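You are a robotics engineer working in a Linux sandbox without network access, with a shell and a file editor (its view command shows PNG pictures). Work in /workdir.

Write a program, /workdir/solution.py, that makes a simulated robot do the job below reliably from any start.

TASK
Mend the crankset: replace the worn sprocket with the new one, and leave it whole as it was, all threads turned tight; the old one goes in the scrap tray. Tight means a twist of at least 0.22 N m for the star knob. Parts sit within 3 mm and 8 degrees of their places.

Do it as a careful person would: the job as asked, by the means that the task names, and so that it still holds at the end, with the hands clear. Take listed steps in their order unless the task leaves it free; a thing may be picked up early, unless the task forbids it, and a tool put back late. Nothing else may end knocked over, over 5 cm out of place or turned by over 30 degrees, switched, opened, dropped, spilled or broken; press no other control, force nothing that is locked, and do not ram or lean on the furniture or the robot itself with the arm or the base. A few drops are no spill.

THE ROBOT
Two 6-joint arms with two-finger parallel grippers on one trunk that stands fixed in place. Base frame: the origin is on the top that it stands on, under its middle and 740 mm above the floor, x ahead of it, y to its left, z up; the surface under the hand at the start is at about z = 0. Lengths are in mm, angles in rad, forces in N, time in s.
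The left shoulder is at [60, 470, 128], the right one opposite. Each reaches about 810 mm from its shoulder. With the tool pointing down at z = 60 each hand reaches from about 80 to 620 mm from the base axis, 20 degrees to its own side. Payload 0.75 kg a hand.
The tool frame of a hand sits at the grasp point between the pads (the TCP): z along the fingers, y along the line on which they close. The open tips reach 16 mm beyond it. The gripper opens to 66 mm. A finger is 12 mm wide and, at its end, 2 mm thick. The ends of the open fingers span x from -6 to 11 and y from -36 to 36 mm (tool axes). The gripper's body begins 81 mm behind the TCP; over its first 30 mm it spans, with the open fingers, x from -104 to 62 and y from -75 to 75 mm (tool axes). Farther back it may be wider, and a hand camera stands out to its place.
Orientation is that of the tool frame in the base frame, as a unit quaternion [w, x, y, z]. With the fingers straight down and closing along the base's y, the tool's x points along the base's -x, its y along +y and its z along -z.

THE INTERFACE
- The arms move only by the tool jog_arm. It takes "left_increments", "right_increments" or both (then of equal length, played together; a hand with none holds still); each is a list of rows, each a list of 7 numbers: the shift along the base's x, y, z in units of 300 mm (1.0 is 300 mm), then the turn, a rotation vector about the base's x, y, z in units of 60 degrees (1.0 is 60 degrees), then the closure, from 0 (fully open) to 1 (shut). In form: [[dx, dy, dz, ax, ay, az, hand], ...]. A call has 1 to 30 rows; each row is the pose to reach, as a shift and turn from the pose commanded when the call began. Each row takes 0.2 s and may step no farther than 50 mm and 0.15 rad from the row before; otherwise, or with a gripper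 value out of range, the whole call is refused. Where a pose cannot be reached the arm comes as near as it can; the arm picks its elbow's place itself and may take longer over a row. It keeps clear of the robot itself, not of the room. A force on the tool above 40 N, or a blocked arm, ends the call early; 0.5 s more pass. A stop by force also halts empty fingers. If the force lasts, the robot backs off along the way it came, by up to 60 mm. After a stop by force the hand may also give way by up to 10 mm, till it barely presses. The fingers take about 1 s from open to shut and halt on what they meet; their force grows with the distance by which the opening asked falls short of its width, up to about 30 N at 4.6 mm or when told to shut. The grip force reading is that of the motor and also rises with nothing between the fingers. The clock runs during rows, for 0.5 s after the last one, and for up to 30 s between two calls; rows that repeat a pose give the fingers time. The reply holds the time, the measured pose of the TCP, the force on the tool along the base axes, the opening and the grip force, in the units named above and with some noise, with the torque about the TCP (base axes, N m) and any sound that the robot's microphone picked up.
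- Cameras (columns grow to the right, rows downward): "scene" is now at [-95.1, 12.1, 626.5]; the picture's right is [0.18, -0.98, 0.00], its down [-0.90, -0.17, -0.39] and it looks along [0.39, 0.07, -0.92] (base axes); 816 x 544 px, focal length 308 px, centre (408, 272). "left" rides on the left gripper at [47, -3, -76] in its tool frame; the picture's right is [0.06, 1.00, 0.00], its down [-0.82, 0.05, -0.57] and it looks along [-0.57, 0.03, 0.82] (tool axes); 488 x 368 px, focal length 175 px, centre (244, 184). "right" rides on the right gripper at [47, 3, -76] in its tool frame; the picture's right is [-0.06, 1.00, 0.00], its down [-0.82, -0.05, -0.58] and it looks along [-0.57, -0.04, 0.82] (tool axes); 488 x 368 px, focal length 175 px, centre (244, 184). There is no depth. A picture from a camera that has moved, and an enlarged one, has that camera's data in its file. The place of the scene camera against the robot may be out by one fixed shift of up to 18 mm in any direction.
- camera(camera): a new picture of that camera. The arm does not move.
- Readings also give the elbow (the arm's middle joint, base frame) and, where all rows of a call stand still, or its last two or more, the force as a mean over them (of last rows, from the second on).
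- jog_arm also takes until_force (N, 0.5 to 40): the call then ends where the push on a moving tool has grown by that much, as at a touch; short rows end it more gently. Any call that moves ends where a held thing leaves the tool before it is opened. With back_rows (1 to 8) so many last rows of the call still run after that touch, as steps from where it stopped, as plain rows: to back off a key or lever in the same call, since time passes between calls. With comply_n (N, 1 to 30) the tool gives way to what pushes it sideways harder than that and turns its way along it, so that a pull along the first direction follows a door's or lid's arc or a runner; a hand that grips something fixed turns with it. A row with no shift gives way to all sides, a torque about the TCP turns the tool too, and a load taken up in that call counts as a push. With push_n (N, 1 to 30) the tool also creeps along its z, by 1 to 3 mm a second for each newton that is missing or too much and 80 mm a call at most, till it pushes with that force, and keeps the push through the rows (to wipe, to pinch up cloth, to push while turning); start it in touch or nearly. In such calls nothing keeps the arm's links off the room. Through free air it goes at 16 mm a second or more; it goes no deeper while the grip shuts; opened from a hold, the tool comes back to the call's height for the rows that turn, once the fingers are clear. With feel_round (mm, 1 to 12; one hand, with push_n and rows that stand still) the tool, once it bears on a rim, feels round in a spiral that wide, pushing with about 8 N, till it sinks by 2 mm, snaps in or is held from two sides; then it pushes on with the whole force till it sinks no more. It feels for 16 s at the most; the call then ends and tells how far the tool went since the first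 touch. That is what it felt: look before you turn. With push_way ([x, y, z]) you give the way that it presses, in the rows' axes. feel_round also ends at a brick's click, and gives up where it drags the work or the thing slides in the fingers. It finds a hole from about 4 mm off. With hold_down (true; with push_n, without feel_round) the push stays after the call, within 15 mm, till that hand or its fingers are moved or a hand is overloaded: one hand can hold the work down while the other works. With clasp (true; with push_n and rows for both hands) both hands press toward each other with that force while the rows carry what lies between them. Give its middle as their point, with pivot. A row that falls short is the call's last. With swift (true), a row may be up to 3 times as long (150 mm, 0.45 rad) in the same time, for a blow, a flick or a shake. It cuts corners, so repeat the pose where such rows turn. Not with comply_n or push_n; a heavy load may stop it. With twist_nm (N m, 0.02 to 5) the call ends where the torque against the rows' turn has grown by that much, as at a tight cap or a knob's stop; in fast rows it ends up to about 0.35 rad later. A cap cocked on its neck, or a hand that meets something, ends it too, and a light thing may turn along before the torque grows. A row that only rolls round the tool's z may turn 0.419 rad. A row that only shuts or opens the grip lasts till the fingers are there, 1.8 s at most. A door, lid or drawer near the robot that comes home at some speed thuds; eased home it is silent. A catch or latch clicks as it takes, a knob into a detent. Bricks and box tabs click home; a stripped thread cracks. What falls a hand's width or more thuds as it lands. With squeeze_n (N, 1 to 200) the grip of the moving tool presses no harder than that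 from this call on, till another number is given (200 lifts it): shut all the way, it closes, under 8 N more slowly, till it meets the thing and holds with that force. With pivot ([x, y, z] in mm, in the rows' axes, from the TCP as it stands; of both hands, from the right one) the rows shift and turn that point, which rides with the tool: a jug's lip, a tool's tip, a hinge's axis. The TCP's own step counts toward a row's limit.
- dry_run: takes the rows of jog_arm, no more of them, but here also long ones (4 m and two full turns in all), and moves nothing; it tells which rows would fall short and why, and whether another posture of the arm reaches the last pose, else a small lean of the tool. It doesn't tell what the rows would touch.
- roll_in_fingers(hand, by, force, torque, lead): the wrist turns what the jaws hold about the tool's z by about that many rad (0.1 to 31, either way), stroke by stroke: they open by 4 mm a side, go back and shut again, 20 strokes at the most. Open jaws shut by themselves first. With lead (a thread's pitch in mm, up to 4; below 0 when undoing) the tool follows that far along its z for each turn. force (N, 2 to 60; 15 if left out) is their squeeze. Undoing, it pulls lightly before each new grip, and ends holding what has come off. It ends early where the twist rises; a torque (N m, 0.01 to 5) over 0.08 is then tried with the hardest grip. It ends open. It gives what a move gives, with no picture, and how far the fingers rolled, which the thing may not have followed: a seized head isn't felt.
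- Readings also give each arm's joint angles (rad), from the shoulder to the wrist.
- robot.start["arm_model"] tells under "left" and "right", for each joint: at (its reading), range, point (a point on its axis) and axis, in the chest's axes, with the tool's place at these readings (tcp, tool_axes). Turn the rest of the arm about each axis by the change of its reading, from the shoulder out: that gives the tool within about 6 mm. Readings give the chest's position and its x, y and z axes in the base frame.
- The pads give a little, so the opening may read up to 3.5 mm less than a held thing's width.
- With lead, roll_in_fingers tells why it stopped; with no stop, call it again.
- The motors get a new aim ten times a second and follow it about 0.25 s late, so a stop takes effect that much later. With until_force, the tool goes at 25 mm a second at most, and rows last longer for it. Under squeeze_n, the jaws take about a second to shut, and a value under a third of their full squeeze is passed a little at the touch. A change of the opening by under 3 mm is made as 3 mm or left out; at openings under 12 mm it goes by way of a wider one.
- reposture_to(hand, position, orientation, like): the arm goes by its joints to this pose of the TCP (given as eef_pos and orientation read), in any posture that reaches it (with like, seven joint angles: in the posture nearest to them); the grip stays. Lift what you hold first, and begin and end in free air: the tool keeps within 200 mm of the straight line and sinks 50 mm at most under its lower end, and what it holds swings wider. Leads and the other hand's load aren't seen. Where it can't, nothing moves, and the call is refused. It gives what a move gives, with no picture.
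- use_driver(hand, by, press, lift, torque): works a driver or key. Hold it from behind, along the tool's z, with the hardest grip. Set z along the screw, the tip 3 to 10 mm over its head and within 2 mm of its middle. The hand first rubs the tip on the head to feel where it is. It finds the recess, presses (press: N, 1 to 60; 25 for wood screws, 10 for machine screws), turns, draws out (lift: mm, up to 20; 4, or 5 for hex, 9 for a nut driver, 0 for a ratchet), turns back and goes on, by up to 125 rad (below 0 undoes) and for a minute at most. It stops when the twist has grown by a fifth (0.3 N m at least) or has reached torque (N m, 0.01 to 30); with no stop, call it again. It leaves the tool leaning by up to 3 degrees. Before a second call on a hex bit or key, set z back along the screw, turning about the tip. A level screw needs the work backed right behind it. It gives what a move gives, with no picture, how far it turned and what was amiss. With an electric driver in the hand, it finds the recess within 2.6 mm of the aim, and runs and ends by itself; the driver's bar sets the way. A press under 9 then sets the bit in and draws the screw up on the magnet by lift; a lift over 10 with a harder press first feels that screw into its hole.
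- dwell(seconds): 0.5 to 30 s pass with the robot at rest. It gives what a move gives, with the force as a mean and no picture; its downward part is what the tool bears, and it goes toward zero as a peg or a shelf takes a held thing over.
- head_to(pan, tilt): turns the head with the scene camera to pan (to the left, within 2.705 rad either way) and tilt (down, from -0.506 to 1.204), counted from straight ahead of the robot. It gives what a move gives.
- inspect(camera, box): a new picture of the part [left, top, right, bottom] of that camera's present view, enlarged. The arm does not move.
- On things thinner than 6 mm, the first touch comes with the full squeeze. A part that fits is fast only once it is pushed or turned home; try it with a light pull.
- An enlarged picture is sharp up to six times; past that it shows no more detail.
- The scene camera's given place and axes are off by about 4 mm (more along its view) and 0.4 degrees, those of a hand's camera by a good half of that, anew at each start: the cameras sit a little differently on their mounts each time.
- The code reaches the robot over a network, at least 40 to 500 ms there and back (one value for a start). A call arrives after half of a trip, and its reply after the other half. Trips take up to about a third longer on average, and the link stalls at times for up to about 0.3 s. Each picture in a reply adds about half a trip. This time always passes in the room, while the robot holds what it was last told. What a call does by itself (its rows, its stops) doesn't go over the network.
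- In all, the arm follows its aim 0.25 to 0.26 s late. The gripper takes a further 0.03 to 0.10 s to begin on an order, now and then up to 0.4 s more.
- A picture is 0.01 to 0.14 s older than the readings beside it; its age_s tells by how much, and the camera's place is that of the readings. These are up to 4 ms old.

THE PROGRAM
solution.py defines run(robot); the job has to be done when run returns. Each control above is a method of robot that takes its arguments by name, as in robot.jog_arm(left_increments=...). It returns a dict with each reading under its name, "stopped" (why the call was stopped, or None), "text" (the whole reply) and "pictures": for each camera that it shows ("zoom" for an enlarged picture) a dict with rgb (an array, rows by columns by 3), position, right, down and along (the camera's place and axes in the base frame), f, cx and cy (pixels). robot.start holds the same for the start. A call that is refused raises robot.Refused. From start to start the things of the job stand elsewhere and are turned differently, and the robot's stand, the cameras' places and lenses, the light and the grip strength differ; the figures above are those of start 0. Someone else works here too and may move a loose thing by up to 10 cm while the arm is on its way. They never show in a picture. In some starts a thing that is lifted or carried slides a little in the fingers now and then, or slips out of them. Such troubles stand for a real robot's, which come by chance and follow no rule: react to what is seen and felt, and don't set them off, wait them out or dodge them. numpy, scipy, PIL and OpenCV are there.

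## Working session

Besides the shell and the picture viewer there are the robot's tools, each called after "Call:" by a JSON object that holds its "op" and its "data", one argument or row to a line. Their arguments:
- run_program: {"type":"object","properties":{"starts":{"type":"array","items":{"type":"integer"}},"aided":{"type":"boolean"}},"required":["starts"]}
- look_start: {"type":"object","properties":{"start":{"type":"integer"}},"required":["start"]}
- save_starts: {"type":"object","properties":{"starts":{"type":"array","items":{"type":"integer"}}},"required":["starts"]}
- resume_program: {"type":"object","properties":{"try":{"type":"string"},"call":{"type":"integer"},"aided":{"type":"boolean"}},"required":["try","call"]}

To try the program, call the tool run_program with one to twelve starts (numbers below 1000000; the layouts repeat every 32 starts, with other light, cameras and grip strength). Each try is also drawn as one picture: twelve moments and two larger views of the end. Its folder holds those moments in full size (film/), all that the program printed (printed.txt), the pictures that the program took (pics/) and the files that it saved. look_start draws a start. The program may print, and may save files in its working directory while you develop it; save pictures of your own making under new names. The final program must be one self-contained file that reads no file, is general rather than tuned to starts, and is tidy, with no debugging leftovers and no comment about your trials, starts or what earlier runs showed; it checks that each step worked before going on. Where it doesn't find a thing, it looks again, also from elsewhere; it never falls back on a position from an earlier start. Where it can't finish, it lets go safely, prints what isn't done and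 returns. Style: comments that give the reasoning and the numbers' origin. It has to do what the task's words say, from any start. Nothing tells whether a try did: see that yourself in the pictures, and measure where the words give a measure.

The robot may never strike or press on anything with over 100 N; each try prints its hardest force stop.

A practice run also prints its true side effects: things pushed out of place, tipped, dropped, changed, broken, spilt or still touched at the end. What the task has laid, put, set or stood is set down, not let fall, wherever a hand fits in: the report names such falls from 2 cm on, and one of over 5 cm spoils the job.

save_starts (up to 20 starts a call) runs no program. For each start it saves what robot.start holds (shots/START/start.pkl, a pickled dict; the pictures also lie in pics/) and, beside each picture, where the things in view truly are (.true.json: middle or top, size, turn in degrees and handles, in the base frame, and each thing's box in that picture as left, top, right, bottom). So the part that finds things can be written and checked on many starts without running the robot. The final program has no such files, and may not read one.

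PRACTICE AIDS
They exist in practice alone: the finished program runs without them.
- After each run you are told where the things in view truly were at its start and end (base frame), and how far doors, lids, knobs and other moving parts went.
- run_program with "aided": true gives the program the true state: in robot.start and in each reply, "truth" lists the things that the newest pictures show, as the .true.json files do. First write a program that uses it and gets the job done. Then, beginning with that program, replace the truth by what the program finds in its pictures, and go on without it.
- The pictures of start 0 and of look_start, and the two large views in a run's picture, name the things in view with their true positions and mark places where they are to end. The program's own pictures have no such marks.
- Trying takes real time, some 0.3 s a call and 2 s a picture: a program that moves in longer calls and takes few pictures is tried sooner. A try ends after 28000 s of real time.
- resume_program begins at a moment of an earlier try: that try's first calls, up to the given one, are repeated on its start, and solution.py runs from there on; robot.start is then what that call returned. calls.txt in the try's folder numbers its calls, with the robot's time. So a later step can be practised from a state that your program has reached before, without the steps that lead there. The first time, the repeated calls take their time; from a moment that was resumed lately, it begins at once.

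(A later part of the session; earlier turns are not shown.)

```bash
cd /workdir && wc -l src/*.py && cat src/1_geometry.py src/2_shapes.py src/3_vision.py
```

```text
   82 src/1_geometry.py
  176 src/2_shapes.py
  219 src/3_vision.py
  353 src/4_arm.py
  563 src/5_job.py
 1393 total
"""Replace the worn sprocket of a crankset and put the old one in the scrap tray.

The arm on the crankset's side unscrews the star knob, lays knob, crank, spacer and worn
sprocket on bare spots of the bench, builds the stack up again with the new sprocket and
tightens the knob. The other arm takes the worn sprocket over from the bench between them.

The square holes have only 0.3 mm of play a side, far less than the arms' error. So each
arm is first calibrated with its own camera, every part is located by fitting its outline
to the pictures, and the last fraction of a millimetre is found by feel.

Units are mm, rad, N and N m. Poses are 4 x 4 matrices, in the base frame unless said
otherwise. Sizes of parts and fingers were measured in enlarged pictures.
"""
import cv2
import numpy as np
from numpy.linalg import inv, norm
from scipy.optimize import least_squares
from scipy.spatial.transform import Rotation


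class GiveUp(Exception):
    """A step failed in spite of its retries."""


# ---------------------------------------------------------------------------- geometry

def rotation(vector):
    return Rotation.from_rotvec(vector).as_matrix()


def rotvec(matrix):
    return Rotation.from_matrix(matrix[:3, :3]).as_rotvec()


def pose(place=(0, 0, 0), axes=None, yaw=0.0):
    T = np.eye(4)
    T[:3, :3] = rotation([0, 0, yaw]) if axes is None else axes
    T[:3, 3] = place
    return T


def downward(place, yaw):
    """Pose of a hand with the fingers straight down; its camera looks toward `yaw`."""
    return pose(place, yaw=yaw) @ np.diag([-1.0, 1, -1, 1])


def raised(T, by):
    return pose([0, 0, by]) @ T


def at_height(T, z):
    return raised(T, z - T[2, 3])


def apply(T, points):
    return np.asarray(points, float) @ T[:3, :3].T + T[:3, 3]


def yaw_of(T):
    """Turn about the vertical. It is read off the y axis, which `downward` leaves alone."""
    return np.arctan2(-T[0, 1], T[1, 1])


def tilt_of(T):
    return np.arccos(np.clip(T[2, 2], -1, 1))


def apart(A, B):
    """Horizontal distance between two poses."""
    return norm(A[:2, 3] - B[:2, 3])


def wrap(angle, period=2 * np.pi):
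    return (angle + period / 2) % period - period / 2


def nearest_rotation(matrix):
    """Axes are given rounded, so they have to be made orthonormal again."""
    u, _, v = np.linalg.svd(matrix)
    return u @ v


# ------------------------------------------------------------------------------ shapes
# An outline is an array of edge points, one row (x, y, z, tangent) each, in the frame of
# its thing and as seen from the point `eye`. A part's frame has its origin under the
# middle of its hole. The stand's frame lies on the bench under the shaft, x along the crank.

SHOULDER = 104.0    # top of the square shaft over the bench
STUD_TOP = 115.0    # top of the M8 stud on it
PITCH = 1.25        # of an M8 thread
HOLE = 6.3          # half the width of the parts' square holes
TRAY_FLOOR = 4.0


def ring(radius, z, n, centre=(0, 0)):
    a = (np.arange(n) + 0.5) * 2 * np.pi / n
    return np.column_stack([centre[0] + radius * np.cos(a), centre[1] + radius * np.sin(a),
                            np.full(n, z), -np.sin(a), np.cos(a), np.zeros(n)])


def line(a, b, n, margin=0.08):
    a, b = np.array(a, float), np.array(b, float)
    t = np.linspace(margin, 1 - margin, n)[:, None]
    return np.hstack([a + t * (b - a), np.tile((b - a) / norm(b - a), (n, 1))])


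def rectangle(half_x, half_y, z, n, margin=0.15):
    c = [(half_x, -half_y, z), (half_x, half_y, z), (-half_x, half_y, z), (-half_x, -half_y, z)]
    return np.vstack([line(c[i - 1], c[i], n, margin) for i in range(4)])


def polar_curve(radius, angles):
    def points(a):
        return np.column_stack([radius(a) * np.cos(a), radius(a) * np.sin(a), 0 * a])
    tangents = points(angles + 1e-4) - points(angles - 1e-4)
    return np.hstack([points(angles), tangents / norm(tangents, axis=1, keepdims=True)])


def wall_edge(eye, plan, profile):
    """Silhouette of a wall with an anticlockwise ground plan and a profile of (inset, z)."""
    outward = np.column_stack([plan[:, 4], -plan[:, 3]])
    inset, z = np.array(profile, float).T
    offset = ((plan[:, :2] - eye[:2]) * outward).sum(1)
    k = ((offset[:, None] - inset) / (eye[2] - z)).argmax(1)
    return np.column_stack([plan[:, :2] - outward * inset[k, None], z[k], plan[:, 3:]])


def turned_edge(eye, profile, n, centre=(0, 0)):
    """Silhouette of a convex turned body with a profile of (radius, z)."""
    points = np.vstack([ring(r, z, 72, centre)[:, :3] for r, z in profile])
    rays = points - eye
    basis = np.linalg.svd(rays.mean(0)[None])[2]
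    flat = rays @ basis[1:].T / (rays @ basis[0])[:, None]
    hull = cv2.convexHull(np.float32(flat * 1000), returnPoints=False).ravel()
    hull = np.r_[hull, hull[0]]
    length = np.r_[0, np.cumsum(norm(np.diff(flat[hull], axis=0), axis=1))]

    def along(t):
        return np.column_stack([np.interp(t % 1 * length[-1], length, c) for c in points[hull].T])
    t = np.arange(n) / n
    tangents = along(t + 0.005) - along(t - 0.005)
    return np.hstack([along(t), tangents / norm(tangents, axis=1, keepdims=True)])


def unhidden(eye, edges, cylinders):
    """The edge points that none of the upright cylinders (x, y, r, bottom, top) covers."""
    rays = eye - edges[:, :3]
    slope = rays[:, :2] / rays[:, 2:]
    seen = np.ones(len(edges), bool)
    for x, y, r, bottom, top in cylinders:
        low, high = np.maximum(bottom - edges[:, 2], 0.2), top - edges[:, 2]
        offset = edges[:, :2] - [x, y]
        rise = np.clip(-(offset * slope).sum(1) / ((slope ** 2).sum(1) + 1e-9), low, high)
        seen &= (high <= low) | (norm(offset + slope * rise[:, None], axis=1) > r)
    return edges[seen]


def square_hole(eye, height):
    """The hole's upper rim and as much of the lower one as shows through it."""
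    lower = rectangle(HOLE, HOLE, 0, 8)
    at_top = lower[:, :2] + height / eye[2] * (eye[:2] - lower[:, :2])
    return np.vstack([rectangle(HOLE, HOLE, height, 10), lower[(abs(at_top) < HOLE - 0.4).all(1)]])


def knob_outline(eye):
    star = polar_curve(lambda a: 20.1 + 1.73 * np.cos(6 * a), np.arange(90) * np.pi / 45)
    return wall_edge(eye, star, [(2, 12.7), (0, 14.7), (0, 26.2), (1.1, 27.7)])


def spacer_outline(eye):
    return np.vstack([square_hole(eye, 18),
                      turned_edge(eye, [(12, 0), (13, 1), (13, 17), (12, 18)], 56)])


def crank_outline(eye):
    bar = np.vstack([line((18, -8.8, 0), (80, -8.8, 0), 16), line((80, 8.8, 0), (18, 8.8, 0), 16)])
    handle = [(10.3, 17.8), (11.2, 48.8), (10.3, 62.2), (8.8, 66)]
    return np.vstack([square_hole(eye, 16), wall_edge(eye, bar, [(0, 4), (0, 13.6)]),
                      turned_edge(eye, [(13.4, 0), (14, 0.6), (14, 15.4), (13.4, 16)], 48),
                      turned_edge(eye, handle, 60, (100, 0))])


def sprocket_outline(eye):
    """What both sprockets share: the hub and four round holes in the 3 mm disc."""
    holes = np.vstack([ring(7.5, 0, 20, (x, y)) for x in (-21.92, 21.92) for y in (-21.92, 21.92)])
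    holes = wall_edge(eye, holes * [1, 1, 1, -1, -1, 1], [(0, 0), (0, 3)])
    return np.vstack([unhidden(eye, holes, [(0, 0, 17, 0, 21)]),
                      rectangle(HOLE, HOLE, 21, 10), ring(15.6, 20.6, 24)])


def new_sprocket_outline(eye):
    def radius(angle):
        return np.interp(abs(wrap(angle * 12 / np.pi, 1)), [0, 0.04, 0.29, 0.5], [52, 52, 46, 45])
    on_teeth = (np.arange(24)[:, None] + [-0.24, -0.15, 0.15, 0.24, 0.5]).ravel() * np.pi / 12
    return np.vstack([sprocket_outline(eye),
                      wall_edge(eye, polar_curve(radius, on_teeth), [(0, 0), (0, 3)])])


def finger_outline(gap):
    """The fingertips' edges in the tool frame."""
    g = gap / 2
    corners = np.array([(10.1, g + 13.2, -4), (6, g + 4.7, 16), (6, g, 16), (-3.1, g, 16),
                        (-10.8, g + 2.2, -4)])
    return np.vstack([line(c[i], c[i + 1], 15)
                      for c in (corners, corners * [1, -1, 1]) for i in (0, 2, 3)])


class Part:
    """A loose thing: its shape, how it is held, and where it is now."""

    def __init__(self, name, outline, body, period, colour, seat=0, grip=(0, 0, 0), width=0):
        self.name = name
        self.outline = outline
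        self.body = np.array(body, float)   # upright cylinders (x, y, r, bottom, top)
        self.period = period                # the turn after which it looks the same
        self.colour = colour                # its colour patch: name, radius, place on the part
        self.seat = seat                    # height of its underside on the shaft
        self.grip = np.array(grip, float)   # where the TCP goes
        self.width = width                  # between the fingers
        self.pose = None
        self.place = "bench"                # or "shaft", "hand", "tray"

    def hull(self):
        return np.vstack([ring(r, z, 12, (x, y))[:, :3]
                          for x, y, r, bottom, top in self.body for z in (bottom, top)])


def make_parts():
    """Knob, crank, spacer, worn and new sprocket, tray.

    The fingertips reach 16 mm beyond the TCP, so these grips leave them 2 to 5 mm over the
    bench or the sprocket's disc. The crank is held by its bar, near its centre of mass.
    """
    sprocket = dict(body=[(0, 0, 52, 0, 3), (0, 0, 16, 0, 21)], period=np.pi / 2, seat=50,
                    grip=(0, 0, 22), width=32)
    crank = [(0, 0, 14, 0, 16), (100, 0, 12, 3, 66)] + [(x, 0, 11, 3, 14) for x in range(20, 95, 10)]
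    tray = [(x, y, 6, 0, 32) for x, y in rectangle(72, 77, 0, 16, 0)[:, :2]]
    return (Part("star knob", knob_outline, [(0, 0, 22, 13, 28), (0, 0, 11, 0, 13)], np.pi / 3,
                 ("red", 19, (0, 0, 22)), 105, (0, 0, 21), 41),
            Part("crank", crank_outline, crank, 2 * np.pi,
                 ("yellow", 11, (100, 0, 45)), 89, (50, 0, 18), 18),
            Part("spacer", spacer_outline, [(0, 0, 13, 0, 18)], np.pi / 2,
                 ("yellow", 12, (0, 0, 12)), 71, (0, 0, 19), 26),
            Part("worn sprocket", sprocket_outline, colour=("rust", 46, (0, 0, 3)), **sprocket),
            Part("new sprocket", new_sprocket_outline, colour=("steel", 46, (0, 0, 3)), **sprocket),
            Part("scrap tray", None, tray, np.pi, ("red", 74, (0, 0, 16))))


def stand_outline(stack):
    """Outline of the stand with these parts on its shaft: its plate and the sprocket's holes."""
    bearing = [(0, 0, 30, 8, 36), (0, 34, 14, 8, 22), (0, -34, 14, 8, 22), (0, 0, 9, 8, STUD_TOP)]
    covers = bearing + [c + [0, 0, 1, p.seat, p.seat] for p in stack for c in p.body]
    edges = [rectangle(50, 70, 8, 40, 0.02)]
    if stack:
        edges += [ring(7.3, 53, 14, (x, y)) for x in (-22, 22) for y in (-22, 22)]
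    return lambda eye: unhidden(eye, np.vstack(edges), covers)


# ------------------------------------------------------------------------------ vision

class View:
    """A picture with its camera."""

    def __init__(self, picture):
        self.focal = picture["f"]
        self.centre = np.array([picture["cx"], picture["cy"]]) - 0.5
        axes = np.column_stack([picture["right"], picture["down"], picture["along"]])
        self.pose = pose(picture["position"], nearest_rotation(axes))
        # The square root evens out the grain between dark and bright areas.
        self.image = cv2.GaussianBlur(np.sqrt(np.float32(picture["rgb"]) + 4), (0, 0), 1.0)
        self.size = np.array(self.image.shape[1::-1])
        self.open = np.pad(np.ones(self.size[::-1] - 6, np.uint8), 3)

    def pixels(self, points):
        local = (points - self.pose[:3, 3]) @ self.pose[:3, :3]
        return self.centre + self.focal * local[..., :2] / np.maximum(local[..., 2:], 1)

    def colours(self, pixels):
        return cv2.remap(self.image, np.float32(pixels), None, cv2.INTER_LINEAR,
                         borderMode=cv2.BORDER_REPLICATE)

    def shows(self, pixels):
        index = np.clip(np.round(pixels), 0, self.size - 1).astype(int)
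        return self.open[index[..., 1], index[..., 0]] > 0

    def cover(self, points, convex=True):
        """Leave out what lies behind these points, such as a finger."""
        corners = np.int32(np.round(self.pixels(points)))
        cv2.fillPoly(self.open, [cv2.convexHull(corners) if convex else corners], 0)

    def project(self, outline, T):
        """The outline's visible points, with their pixels and normals in the picture."""
        edges = outline(apply(inv(T), self.pose[:3, 3]))
        edges = edges[self.shows(self.pixels(apply(T, edges[:, :3])))]
        pixels = self.pixels(apply(T, edges[:, :3]))
        along = self.pixels(apply(T, edges[:, :3] + 0.1 * edges[:, 3:])) - pixels
        along /= norm(along, axis=1, keepdims=True) + 1e-12
        return edges[:, :3], pixels, along[:, ::-1] * [1, -1]

    def box_round(self, points, most=4.0):
        """The box, in the picture's own proportions, to enlarge for these points."""
        pixels = np.clip(self.pixels(points), 0, self.size)
        low, high = pixels.min(0), pixels.max(0)
        size = np.round(self.size * np.clip(((high - low) / self.size).max(), 1 / most, 1))
        corner = np.round(np.clip((low + high - size) / 2, 0, self.size - size))
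        return [int(c) for c in np.r_[corner, corner + size]]

    def nearest_edges(self, pixels, normals, reach):
        """For each point the best edge within `reach` pixels along its normal, and its contrast."""
        steps = np.arange(-reach - 1, reach + 1.01, 0.5)
        across = pixels[:, None] + steps[:, None] * normals[:, None]
        along = normals[:, None, ::-1] * [-1, 1]
        profile = sum(self.colours(across + k * along) for k in (-1.5, 0, 1.5)) / 3
        slope = norm(profile[:, 2:] - profile[:, :-2], axis=2)
        before, here, after, steps = slope[:, :-2], slope[:, 1:-1], slope[:, 2:], steps[2:-2]
        peak = (here >= before) & (here >= after) & (here > 0.12)   # weaker ones are grain
        best = np.arange(len(pixels)), (peak * np.sqrt(here) * np.exp(-(steps / reach) ** 2)).argmax(1)
        between = 0.25 * (after - before) / np.maximum(2 * here - before - after, 1e-6)
        shift = (steps + peak * between)[best]
        return pixels + shift[:, None] * normals, (peak * here)[best]


def search(view, outline, guesses, reach):
    """Slide each guessed pose up to `reach` mm across the picture; give the best match."""
    camera = view.pose[:3, 3]
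    depth = max((guesses[0][:3, 3] - camera) @ view.pose[:3, 2], 30)
    span = int(min(reach * view.focal / depth, 100)) + 2
    gx, gy = cv2.Sobel(view.image, -1, 1, 0) / 8, cv2.Sobel(view.image, -1, 0, 1) / 8
    strength = []                           # of the edges in each of eight directions
    for a in np.arange(8) * np.pi / 8:
        c, s = np.float32(np.cos(a)), np.float32(np.sin(a))
        edge = np.clip(norm(gx * c + gy * s, axis=2) - 0.7 * norm(gy * c - gx * s, axis=2), 0, 0.5)
        edge = cv2.GaussianBlur(cv2.dilate(edge, np.ones((3, 3))), (0, 0), 1.5)
        strength.append(np.pad(edge * view.open, span))
    best_score, best = 0, guesses[0]
    for guess in guesses:
        for scale in (1, 0.95, 1.05):
            T = pose((scale - 1) * (guess[:3, 3] - camera)) @ guess
            points, pixels, normals = view.project(outline, T)
            directions = np.round(np.arctan2(normals[:, 1], normals[:, 0]) * 8 / np.pi) % 8
            score = np.zeros((2 * span + 1, 2 * span + 1), np.float32)
            for (x, y), k in zip(np.round(pixels).astype(int), directions.astype(int)):
                score += strength[k][y:y + 2 * span + 1, x:x + 2 * span + 1]
            _, top, _, where = cv2.minMaxLoc(score)
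            if top > best_score:
                depth = (apply(T, points).mean(0) - camera) @ view.pose[:3, 2]
                shift = (np.array(where) - span) * depth / view.focal
                best_score, best = top, pose(view.pose[:3, :2] @ shift) @ T
    return best


def refine(views, outline, T, doubt, expected=None, pivot=(0, 0, 0), reaches=(8, 6, 4, 3, 2, 2)):
    """Fit the pose T to the edges in the views; give it with the share of points that match.

    `doubt` says how far the shifts along and turns about the thing's own axes, at its point
    `pivot`, are likely to differ from `expected`. That settles what a picture leaves open.
    """
    expected = T if expected is None else expected
    stiffness = np.diag(1 / np.square(doubt))
    to_pivot = pose(pivot)
    for reach in reaches:
        matches = []
        for view in views:
            points, pixels, normals = view.project(outline, T)
            if len(points):
                matches.append((view, points, normals, *view.nearest_edges(pixels, normals, reach)))
        if sum(len(m[1]) for m in matches) < 20:
            return T, 0.0
        contrast = np.concatenate([m[4] for m in matches])
        levers = np.vstack([m[1] for m in matches]) - pivot

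        def misses(trial):
            return np.concatenate([((found - view.pixels(apply(trial, points))) * normals).sum(1)
                                   for view, points, normals, found, _ in matches])
        for _ in range(4):
            miss = misses(T)
            J = np.column_stack([(miss - misses(T @ pose(0.01 * e))) / 0.01 for e in np.eye(3)])
            J = np.hstack([J, np.cross(levers, J)])
            weight = np.minimum(contrast / 0.4, 1) / (1 + (miss / (0.3 * reach)) ** 2) ** 2
            weight /= (0.5 * reach) ** 2
            back = inv(T @ to_pivot) @ expected @ to_pivot
            step = np.linalg.solve(J.T @ (J * weight[:, None]) + stiffness,
                                   J.T @ (weight * miss) + stiffness @ np.r_[back[:3, 3], rotvec(back)])
            T = T @ to_pivot @ pose(step[:3], rotation(step[3:])) @ inv(to_pivot)
    dev_fit(matches, T, (contrast > 0) & (abs(misses(T)) < 1))  #DEV
    return T, np.mean((contrast > 0) & (abs(misses(T)) < 1))


# Maps of the bench have a cell every 3 mm and cover all that the arms reach from above.
CELL = 3.0
GRID = np.stack(np.meshgrid(np.arange(-330, 570, CELL), np.arange(-660, 660, CELL), indexing="ij"), -1)


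def cell_of(xy):
    index = np.round((np.asarray(xy)[..., :2] - GRID[0, 0]) / CELL).astype(int)
    index = np.clip(index, 0, np.array(GRID.shape[:2]) - 1)
    return index[..., 0], index[..., 1]


def disc(radius):
    n = int(radius / CELL)
    return np.uint8(np.hypot(*np.mgrid[-n:n + 1, -n:n + 1]) * CELL <= radius)


def distance_to(mask):
    return CELL * cv2.distanceTransform(np.uint8(~mask), cv2.DIST_L2, 5)


class TopView:
    """A picture redrawn from above for things at height z, in colours relative to the bench.

    Ratios to the bench's own colour cancel the light and the camera's colour cast.
    """

    def __init__(self, view, z, blur=0.5):
        points = np.dstack([GRID, np.full(GRID.shape[:2], z)])
        pixels = view.pixels(points)
        self.seen = view.shows(pixels) & (apply(inv(view.pose), points)[..., 2] > 20)
        r, g, b = cv2.split(np.log(cv2.GaussianBlur(view.colours(pixels), (0, 0), blur) ** 2 + 4))
        # The strip between the two arms' feet is bench for certain.
        strip = self.seen & (abs(GRID[..., 0] - 70) < 120) & (abs(GRID[..., 1]) < 360)
        bench = strip if strip.sum() > 500 else self.seen
        self.light, self.redness, self.yellowness = [c - np.median(c[bench]) for c in (g, r - g, g - b)]

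    def likeness(self, colour):
        """From 0 to 1, how well each cell has that colour."""
        saturation = np.hypot(self.redness, self.yellowness)
        if colour == "steel":
            return self.seen * (saturation < 0.25) * np.clip(self.light + 0.1, 0, 1)
        # Hues lie at 4 to 14 degrees for knob and tray, 30 for rust, 60 to 78 for handle and brass.
        low, high, least = {"red": (-15, 19, 0.55), "rust": (19, 45, 0.3), "yellow": (48, 95, 0.4)}[colour]
        hue = np.degrees(np.arctan2(self.yellowness, self.redness))
        return np.float32(self.seen & (hue > low) & (hue < high) & (saturation > least))

    def patches(self, colour, radius, allowed=True, count=4):
        """Places (x, y) of round patches of that colour and size amid bench, the likeliest first."""
        inner, gap, outer = disc(radius), disc(1.2 * radius + 6), disc(1.2 * radius + 18)
        band = outer - np.pad(gap, (len(outer) - len(gap)) // 2)

        def mean(values, area):
            return cv2.filter2D(np.float32(values), -1, np.float32(area / area.sum()))
        likeness = self.likeness(colour)
        score = allowed * (mean(likeness, inner) - mean(likeness, band)) * mean(self.bare(), band) ** 2
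        found = []
        while len(found) < count and score.max() > 0.02:
            found.append(GRID.reshape(-1, 2)[score.argmax()])
            score[norm(GRID - found[-1], axis=2) < 1.5 * radius + 12] = 0
        return found

    def red_rectangle(self, sides):
        """The pose of a red area with about these sides, the shorter along its x; or None."""
        red = cv2.morphologyEx(np.uint8(self.likeness("red")), cv2.MORPH_CLOSE, disc(9))
        for contour in cv2.findContours(red, cv2.RETR_EXTERNAL, cv2.CHAIN_APPROX_NONE)[0]:
            middle, size, angle = cv2.minAreaRect(np.float32(GRID[contour[:, 0, 1], contour[:, 0, 0]]))
            if (abs(np.sort(size) - sides) < 25).all():
                return pose([*middle, 0], yaw=np.radians(angle + 90 * (size[0] > size[1])))
        return None

    def bare(self):
        """Where the empty bench shows. The floor beyond its edge is yellower by about 0.1."""
        alike = (abs(self.redness) < 0.1) & (abs(self.yellowness) < 0.055) & (abs(self.light) < 0.5)
        return cv2.morphologyEx(np.uint8(alike & self.seen), cv2.MORPH_CLOSE, disc(7)) > 0

    def white_sheets(self, known):
        """White areas that stand out from their ground: the instruction card, a tall tent."""
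        white = np.uint8(self.seen & (self.light > 0.5) & ~known)
        white = cv2.morphologyEx(white, cv2.MORPH_CLOSE, disc(15))
        sheets = np.zeros(white.shape, bool)
        for contour in cv2.findContours(white, cv2.RETR_EXTERNAL, cv2.CHAIN_APPROX_SIMPLE)[0]:
            inside = cv2.fillPoly(np.zeros_like(white), [cv2.convexHull(contour)], 1) > 0
            around = (abs(distance_to(inside) - 12) < 6) & self.seen
            if inside.sum() * CELL ** 2 > 600 and around.any() and \
                    np.percentile(self.light[inside], 75) - np.median(self.light[around]) > 0.5:
                sheets |= inside
        return sheets
```

```bash
cd /workdir && cat src/4_arm.py
```

```text
# --------------------------------------------------------------------------------- arm

JOINTS = [0, 1, 3, 4, 5, 6]     # the model lists seven, of which the third is locked
ROLL_LIMIT = 2.85               # of the last joint, 0.2 rad short of its stop
# How far each joint's aim must lead before its friction gives way; refined while working.
FRICTION = np.array([2.5, 13.5, 9.0, 3.5, 6.0, 2.0]) / 1000
# Likely sizes of an arm's errors: six joint offsets, the camera's seat against the fingers
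# (once measured on them), its turn in the mount, and the sag of shoulder and elbow.
ERROR_SIZES = np.r_[0.015, 0.01, 0.01, 0.03, 0.02, 0.06, 0.4, 0.2, 0.5, [0.004] * 3, 0.01, 0.01]


class Lost(Exception):
    """The part is no longer in the fingers."""


class Arm:
    """One arm with its gripper and camera.

    Paths are planned in joint angles, where friction can be allowed for, and are sent as
    the tool poses of these angles. `q` is the reading and `aim` what was last commanded.
    """

    def __init__(self, robot, side):
        self.robot, self.side = robot, side
        model, chest = robot.start["arm_model"][side], np.array(robot.start["chest position"])
        self.axes = np.array(model["axis"])[JOINTS]
        self.axes /= norm(self.axes, axis=1, keepdims=True)
        self.points = np.array(model["point"])[JOINTS] + chest
        self.shoulder = self.points[1]
        self.q_model = np.array(model["at"])[JOINTS]
        self.tool = pose(model["tcp"] + chest, nearest_rotation(np.transpose(model["tool_axes"])))
        self.wide = View(robot.start["pictures"][side])
        self.mount = inv(self.tool) @ self.wide.pose
        self.rest = downward([self.shoulder[0] + 235, self.shoulder[1], 315], 0)
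        self.errors = np.zeros(len(ERROR_SIZES))
        self.trim = np.eye(4)               # what remains of the error at the shaft
        self.calibrated = self.aim_known = False
        self.read(robot.start)
        self.aim = self.q.copy()
        self.closure = 0.0
        # Each joint rests with aim - q within sag +- friction. These two are tracked per joint.
        self.band = np.column_stack([np.zeros(6), FRICTION])
        self.band_doubt = np.array([np.diag([w, 0.4 * w]) ** 2 for w in FRICTION])
        self.part = self.in_hand = None     # what it holds, and that part's pose in the tool frame

    # ------------------------------------------------------------------ kinematics

    def forward(self, q):
        """The tool's nominal pose at these angles, and its Jacobian."""
        T, columns = np.eye(4), []
        for R, axis, point in zip(rotation(self.axes * (q - self.q_model)[:, None]), self.axes, self.points):
            columns.append((T[:3, :3] @ axis, apply(T, point)))
            T = T @ pose(point - R @ point, R)
        T = T @ self.tool
        axes, points = np.array(columns).transpose(1, 0, 2)
        return T, np.hstack([np.cross(axes, T[:3, 3] - points), axes]).T

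    def inverse(self, goal, q):
        for _ in range(30):
            T, J = self.forward(q)
            miss = np.r_[goal[:3, 3] - T[:3, 3], rotvec(goal[:3, :3] @ T[:3, :3].T)]
            step = np.linalg.lstsq(J, miss, rcond=None)[0]
            q = q + step / max(1, abs(step).max() / 0.3)
            if abs(step).max() < 1e-4:
                break
        return q

    def offsets(self, q, errors):
        stretch = (norm((self.forward(q)[0][:3, 3] - self.shoulder)[:2]) - 280) / 300
        return errors[:6] + stretch * np.r_[0, errors[12:14], 0, 0, 0]

    def hand(self, q=None):
        """Where the fingers truly are, as far as is known."""
        q = self.q if q is None else q
        return self.trim @ self.forward(q + self.offsets(q, self.errors))[0]

    def camera(self, q, errors):
        tool = self.forward(q + self.offsets(q, errors))[0]
        return self.trim @ tool @ pose(errors[6:9]) @ self.mount @ pose(axes=rotation(errors[9:12]))

    def joints_for(self, H, near):
        q = self.inverse(inv(self.trim) @ H, near + self.errors[:6])
        return q - self.offsets(q - self.errors[:6], self.errors)

    def sideways(self, q, xy, point=(0, 0, 0)):
        """Change q so that a point of the hand comes over xy, by the base and wrist joints alone.

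        These two follow steps of a tenth of a millimetre; shoulder and elbow stick and jump.
        """
        q = q.copy()
        q[[0, 4]] += np.linalg.solve(self.forward(q)[1][:2, [0, 4]], xy - apply(self.hand(q), point)[:2])
        return q

    def polar(self, H):
        """A hand pose as bearing and distance from the shoulder, height, roll and lean."""
        x, y = H[:2, 3] - self.shoulder[:2]
        bearing, yaw = np.arctan2(y, x), yaw_of(H)
        lean = rotvec(H @ downward((0, 0, 0), yaw).T)
        return np.r_[bearing, np.hypot(x, y), H[2, 3], wrap(yaw - bearing), lean]

    def path(self, A, B, step):
        """Poses from A to B round the shoulder, which never cross the last joint's stop."""
        a, b = self.polar(A), self.polar(B)
        d = b - a
        rows = max(norm([d[0] * max(a[1], b[1]), d[1], d[2]]) / step,
                   abs(d[0] + d[3]) / 0.12, norm(d[4:]) / 0.04, 1)
        poses = []
        for bearing, distance, z, roll, *lean in np.linspace(a, b, int(np.ceil(rows)) + 1)[1:]:
            xy = self.shoulder[:2] + distance * np.array([np.cos(bearing), np.sin(bearing)])
            poses.append(pose([*xy, z], rotation(lean)) @ downward((0, 0, 0), bearing + roll))
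        return poses

    def reaches(self, xy, yaw=None, z=100):
        """Whether the hand gets there pointing down. From the arm model: the wrist is then
        200 mm over the TCP, and at most 606 mm from the shoulder."""
        x, y = np.moveaxis(np.asarray(xy)[..., :2] - self.shoulder[:2], -1, 0)
        within = (np.hypot(x, y) > 150) & (np.hypot(np.hypot(x, y), z + 200 - self.shoulder[2]) < 590)
        return within if yaw is None else within & (abs(wrap(yaw - np.arctan2(y, x))) < ROLL_LIMIT)

    def shape(self, gap=None):
        """The hand and its load as cylinders (ahead, left, radius, bottom) about the TCP."""
        g = (max(self.gap, 66 * (1 - self.closure)) if gap is None else gap) / 2
        finger = [(0, g + 3, 8, -16), (0, g + 8, 13, -2), (5, g + 14, 20, 18), (5, g + 30, 26, 40)]
        body = [(0, 0, 40, 55), (-45, 0, 22, 62), (45, 0, 28, 78), (80, 0, 28, 78)]
        cylinders = body + [(x, side * y, r, z) for x, y, r, z in finger for side in (1, -1)]
        if self.part:
            for x, y, r, bottom, _ in self.part.body:
                x, y, z = apply(self.in_hand, (x, y, bottom))
                cylinders.append((-x, y, r, -z))
        return cylinders

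    # --------------------------------------------------------------------- sensing

    def read(self, reply):
        def reading(name):
            return np.array(reply[f"{self.side}_{name}"])
        # The tool's pose is given more finely than the joint angles, which only seed the solution.
        axes = Rotation.from_quat(np.roll(reading("orientation"), -1)).as_matrix()
        self.q = self.inverse(pose(reading("eef_pos"), axes), reading("joint angles")[JOINTS])
        self.twist = float(reading("wrist_torque")[2])
        self.gap = float(reading("finger_gap"))
        self.force = reading("wrist_force")  #DEV

    def look(self, points=None):
        """A picture of the hand's camera, enlarged to these points, with the fingers left out."""
        self.wide.pose = self.camera(self.q, self.errors)
        box = None if points is None else self.wide.box_round(points)
        if box is None or box[2] - box[0] > 0.9 * self.wide.size[0]:
            view = View(self.robot.camera(camera=self.side)["pictures"][self.side])
        else:
            view = View(self.robot.inspect(camera=self.side, box=box)["pictures"]["zoom"])
        self.q = self.inverse(view.pose @ inv(self.mount), self.q)
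        view.pose = self.camera(self.q, self.errors)
        g = self.gap / 2 - 0.7
        finger = np.array([(7, g, 17), (7, g + 6.5, 17), (17, g + 28, -33), (17, 90, -40),
                           (-28, 90, -50), (-29, g + 7, -50), (-3.5, g, 17)])
        for side in (1, -1):
            view.cover(apply(self.hand(), finger * [1, side, 1]), convex=False)
        dev_look(self, view)  #DEV
        return view

    def held(self):
        """The pose of the part in the fingers."""
        return self.hand() @ self.in_hand

    # ---------------------------------------------------------------------- moving

    def send(self, aims, **options):
        """Play these joint aims, one a row, with rows put in where a step would be too long."""
        rows, last = [], self.aim
        for aim in aims:
            step = inv(self.forward(last)[0]) @ self.forward(aim)[0]
            most = 0.4 if np.array_equal(aim[:5], last[:5]) else 0.14
            count = 1 + int(max(norm(step[:3, 3]) / 48, norm(rotvec(step)) / most))
            rows += list(np.linspace(last, aim, count + 1)[1:])
            last = aim
        for call in np.array_split(rows, (len(rows) + 29) // 30):
            start = self.forward(self.aim)[0]
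            increments = [np.r_[(T[:3, 3] - start[:3, 3]) / 300,
                                rotvec(T[:3, :3] @ start[:3, :3].T) * 3 / np.pi, self.closure].tolist()
                          for T in (self.forward(aim)[0] for aim in call)]
            reply = self.robot.jog_arm(**{f"{self.side}_increments": increments}, **options)
            self.read(reply)
            self.aim = call[-1]
            if reply["stopped"]:
                note("STOPPED", reply["stopped"], self.hand()[:3, 3])  #DEV
                self.aim, self.aim_known = self.q + self.band[:, 0], False
            if self.part and self.gap < 0.5 * self.part.width:
                raise Lost
            if reply["stopped"]:
                return False
        return True

    def follow(self, path, free=True, eagerness=8):
        """Move through these joint angles, each joint's aim leading by its friction."""
        sag, friction = self.band.T
        start = last = self.q
        lead, aims = np.clip(self.aim - self.q - sag, -friction, friction), []
        for q in path:
            lead = np.clip(lead + eagerness * (q - last), -friction, friction)
            aims.append(q + sag + lead)
            last = q
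        done = self.send(aims + aims[-1:] * 2)
        if done and free:
            self.learn_band(np.sign(lead) * (abs(lead) >= friction) * (abs(self.q - start) > 0.002))
        return done

    def learn_band(self, directions):
        """A joint that has slid through free air rests at the edge of its band: a Kalman update."""
        for j, way in enumerate(directions):
            lead, (sag, friction), doubt = self.aim[j] - self.q[j], self.band[j], self.band_doubt[j]
            doubt += np.diag([0.08 * FRICTION[j], 0.03 * FRICTION[j]]) ** 2
            if abs(lead - sag) > friction:
                way = np.sign(lead - sag)
            if way:
                row = np.array([1, way])
                gain = doubt @ row / (row @ doubt @ row + (0.1 * FRICTION[j] + 0.0003) ** 2)
                self.band[j] += gain * np.clip(lead - row @ self.band[j], -FRICTION[j], FRICTION[j])
                self.band[j, 1] = np.clip(self.band[j, 1], 0.2 * FRICTION[j], 2.5 * FRICTION[j])
                doubt -= np.outer(gain, row @ doubt)

    def move(self, *corners, step=25, free=True):
        """Go through these hand poses, at `step` mm a row."""
        here, q, path = self.hand(), self.q, []
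        for corner in corners:
            path += path[-1:]               # a pause, or the lagging arm would cut the corner
            for H in self.path(here, corner, step):
                q = self.joints_for(H, q)
                path.append(q)
            here = corner
        return self.follow(path, free)

    def reach(self, H, within=0.8, step=10, free=True):
        """Go to H and correct until the TCP, or the held part's hole, is `within` mm sideways."""
        point = self.in_hand[:3, 3] if self.part else (0, 0, 0)
        goal = apply(H, point)[:2]
        if norm((H - self.hand())[:3, 3]) > 3 or norm(rotvec(inv(H) @ self.hand())) > 0.02:
            self.move(H, step=step, free=free)
        for attempt in range(6):
            change = self.joints_for(H, self.q) - self.q
            # The sticky joints are left alone when nearly right, and more so with each attempt.
            change[abs(change) < (1 + 0.5 * attempt) * np.array([0, 3, 3, 4, 0, 4]) / 1000] = 0
            if norm(apply(self.hand(), point)[:2] - goal) < within and not change[[1, 2, 3, 5]].any():
                break
            change = self.sideways(self.q + change, goal, point) - self.q
            self.follow([self.q + change * (abs(change) > 0.0004)], free, eagerness=100)
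        note("    reach", attempt, dev_err(self.hand(), H), self.force.round())  #DEV

    def lower(self, H, push=2.5):
        """Sink toward H, never aiming more than `push` mm (about 3 N each) below the hand.
        Tell whether it got there; if not, the hand stays pressing on what stopped it."""
        while True:
            z = self.hand()[2, 3]
            if z < H[2, 3] + 1.5:
                return True
            step = min(push, z - H[2, 3] + 0.5)
            self.move(at_height(H, z - step), step=3, free=False)
            note("    lower", round(step, 1), dev_err(self.hand(), H), self.force.round())  #DEV
            if z - self.hand()[2, 3] < 0.3 * step:
                return False

    def roll(self, angle, rate=0.3, **options):
        """Turn the last joint alone, anticlockwise seen from above, at `rate` rad a row."""
        turns = np.linspace(0, angle, int(np.ceil(abs(angle) / rate)) + 1)[1:]
        return self.send([self.aim + np.r_[np.zeros(5), t] for t in [*turns, angle]], **options)

    def open(self, gap):
        self.part, self.closure = None, max(0.0, 1 - gap / 66)
        self.send([self.aim])

    def shut(self, **options):
        self.closure = 1.0
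        self.send([self.aim] * 2, **options)

    # ----------------------------------------------------------------- calibration

    def find_aim(self):
        """Find the commanded pose, which rows count from but no reading tells. Needs free air.

        A fading shake leaves every joint in the middle of its friction band. Of the lean that
        then remains, the part that turns with the hand is an error of `aim`; the rest is sag.
        """
        swing = np.array([8, 25, 18, 12, 16, 8]) / 1000
        middle = np.clip(self.q[5], 1 - ROLL_LIMIT, ROLL_LIMIT - 1)
        system, leans = [], []
        for roll in (middle - 1, middle + 1):
            self.roll(roll - self.aim[5])
            self.send([self.aim + swing * (-1) ** k * (1 - k / 13) for k in range(14) for _ in range(2)])
            commanded = self.forward(self.aim)[0][:3, :3]
            system.append(np.hstack([commanded[:2, :2], np.eye(2)]))
            leans += list(rotvec(self.forward(self.q)[0][:3, :3] @ commanded.T)[:2])
        error = np.r_[np.linalg.solve(np.vstack(system), leans)[:2], 0]
        self.aim = self.inverse(self.forward(self.aim)[0] @ pose(axes=rotation(error)), self.aim)
        self.band[:, 0] = self.aim - self.q
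        self.aim_known = True
        note("aim", error * 1e3, self.band.T * 1e3)  #DEV

    def seat_camera(self):
        """Measure the camera's place against the fingertips that it sees."""
        tips = finger_outline(self.gap)
        view = self.look(apply(self.hand(), np.vstack([1.2 * tips[:, :3] + [x, 0, 0] for x in (-10, 10)])))
        view.pose, view.open[3:-3, 3:-3] = self.mount, 1
        T = search(view, lambda eye: tips, [np.eye(4)], 6)
        T, quality = refine([view], lambda eye: tips, T, [5, 5, 5, 0.001, 0.001, 0.001], reaches=(6, 4, 3, 2, 2))
        note("seat", -T[:3, 3], quality)  #DEV
        if quality > 0.5:
            self.errors[6:9] = -T[:3, 3]
        return quality > 0.5

    def calibrate(self, sightings, guess, yaw_doubt):
        """Fit the arm's errors to sightings (q, pose in the camera's frame) of one thing that
        lies level on the bench, and give that thing's pose."""
        expected = np.r_[np.zeros(6), self.errors[6:9], np.zeros(9)]
        sizes = np.r_[ERROR_SIZES, 15, 15, 1, yaw_doubt]

        def thing(x):
            return pose(x[14:17]) @ guess @ pose(yaw=x[17])

        def misses(x):
            rows = []
            for q, seen in sightings:
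                miss = pose([0, 0, -80]) @ inv(thing(x)) @ self.camera(q, x) @ seen @ pose([0, 0, 80])
                rows += [miss[:3, 3] / 0.25, rotvec(miss) / 0.002]     # a sighting's own scatter
            return np.concatenate(rows + [(x - expected) / sizes])
        x = least_squares(misses, np.r_[self.errors, np.zeros(4)], x_scale=sizes, loss="soft_l1", f_scale=2).x
        self.errors = x[:14]
        note("calib", np.degrees(x[:6]), x[6:9], thing(x)[:3, 3], np.degrees(yaw_of(thing(x))).round(1), "rms", misses(x)[:-18].std().round(2))  #DEV
        return thing(x)


class Room:
    """The heights of all that stands on the bench, to keep the hands clear of it."""

    def __init__(self, cylinders, card):
        self.heights = np.where(card, 270.0, 0.0)
        for x, y, r, top in sorted(cylinders, key=lambda c: c[3]):
            row, column = cell_of((x, y))
            cv2.circle(self.heights, (int(column), int(row)), int(round(r / CELL)), float(top), -1)
        self.distances = {}

    def clearance(self, shape, xy, yaw, z):
        """Least sideways gap between a hand's cylinders and all that comes within 5 mm under them."""
        ahead = np.stack([np.cos(yaw), np.sin(yaw)], -1)
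        least = np.inf
        for x, y, r, bottom in shape:
            level = max(0, 4 * int((z + bottom - 5) // 4))
            if level not in self.distances:
                self.distances[level] = distance_to(self.heights > level)
            centre = xy + x * ahead + y * ahead[..., ::-1] * [-1, 1]
            least = np.minimum(least, self.distances[level][cell_of(centre)] - r)
        return least
```

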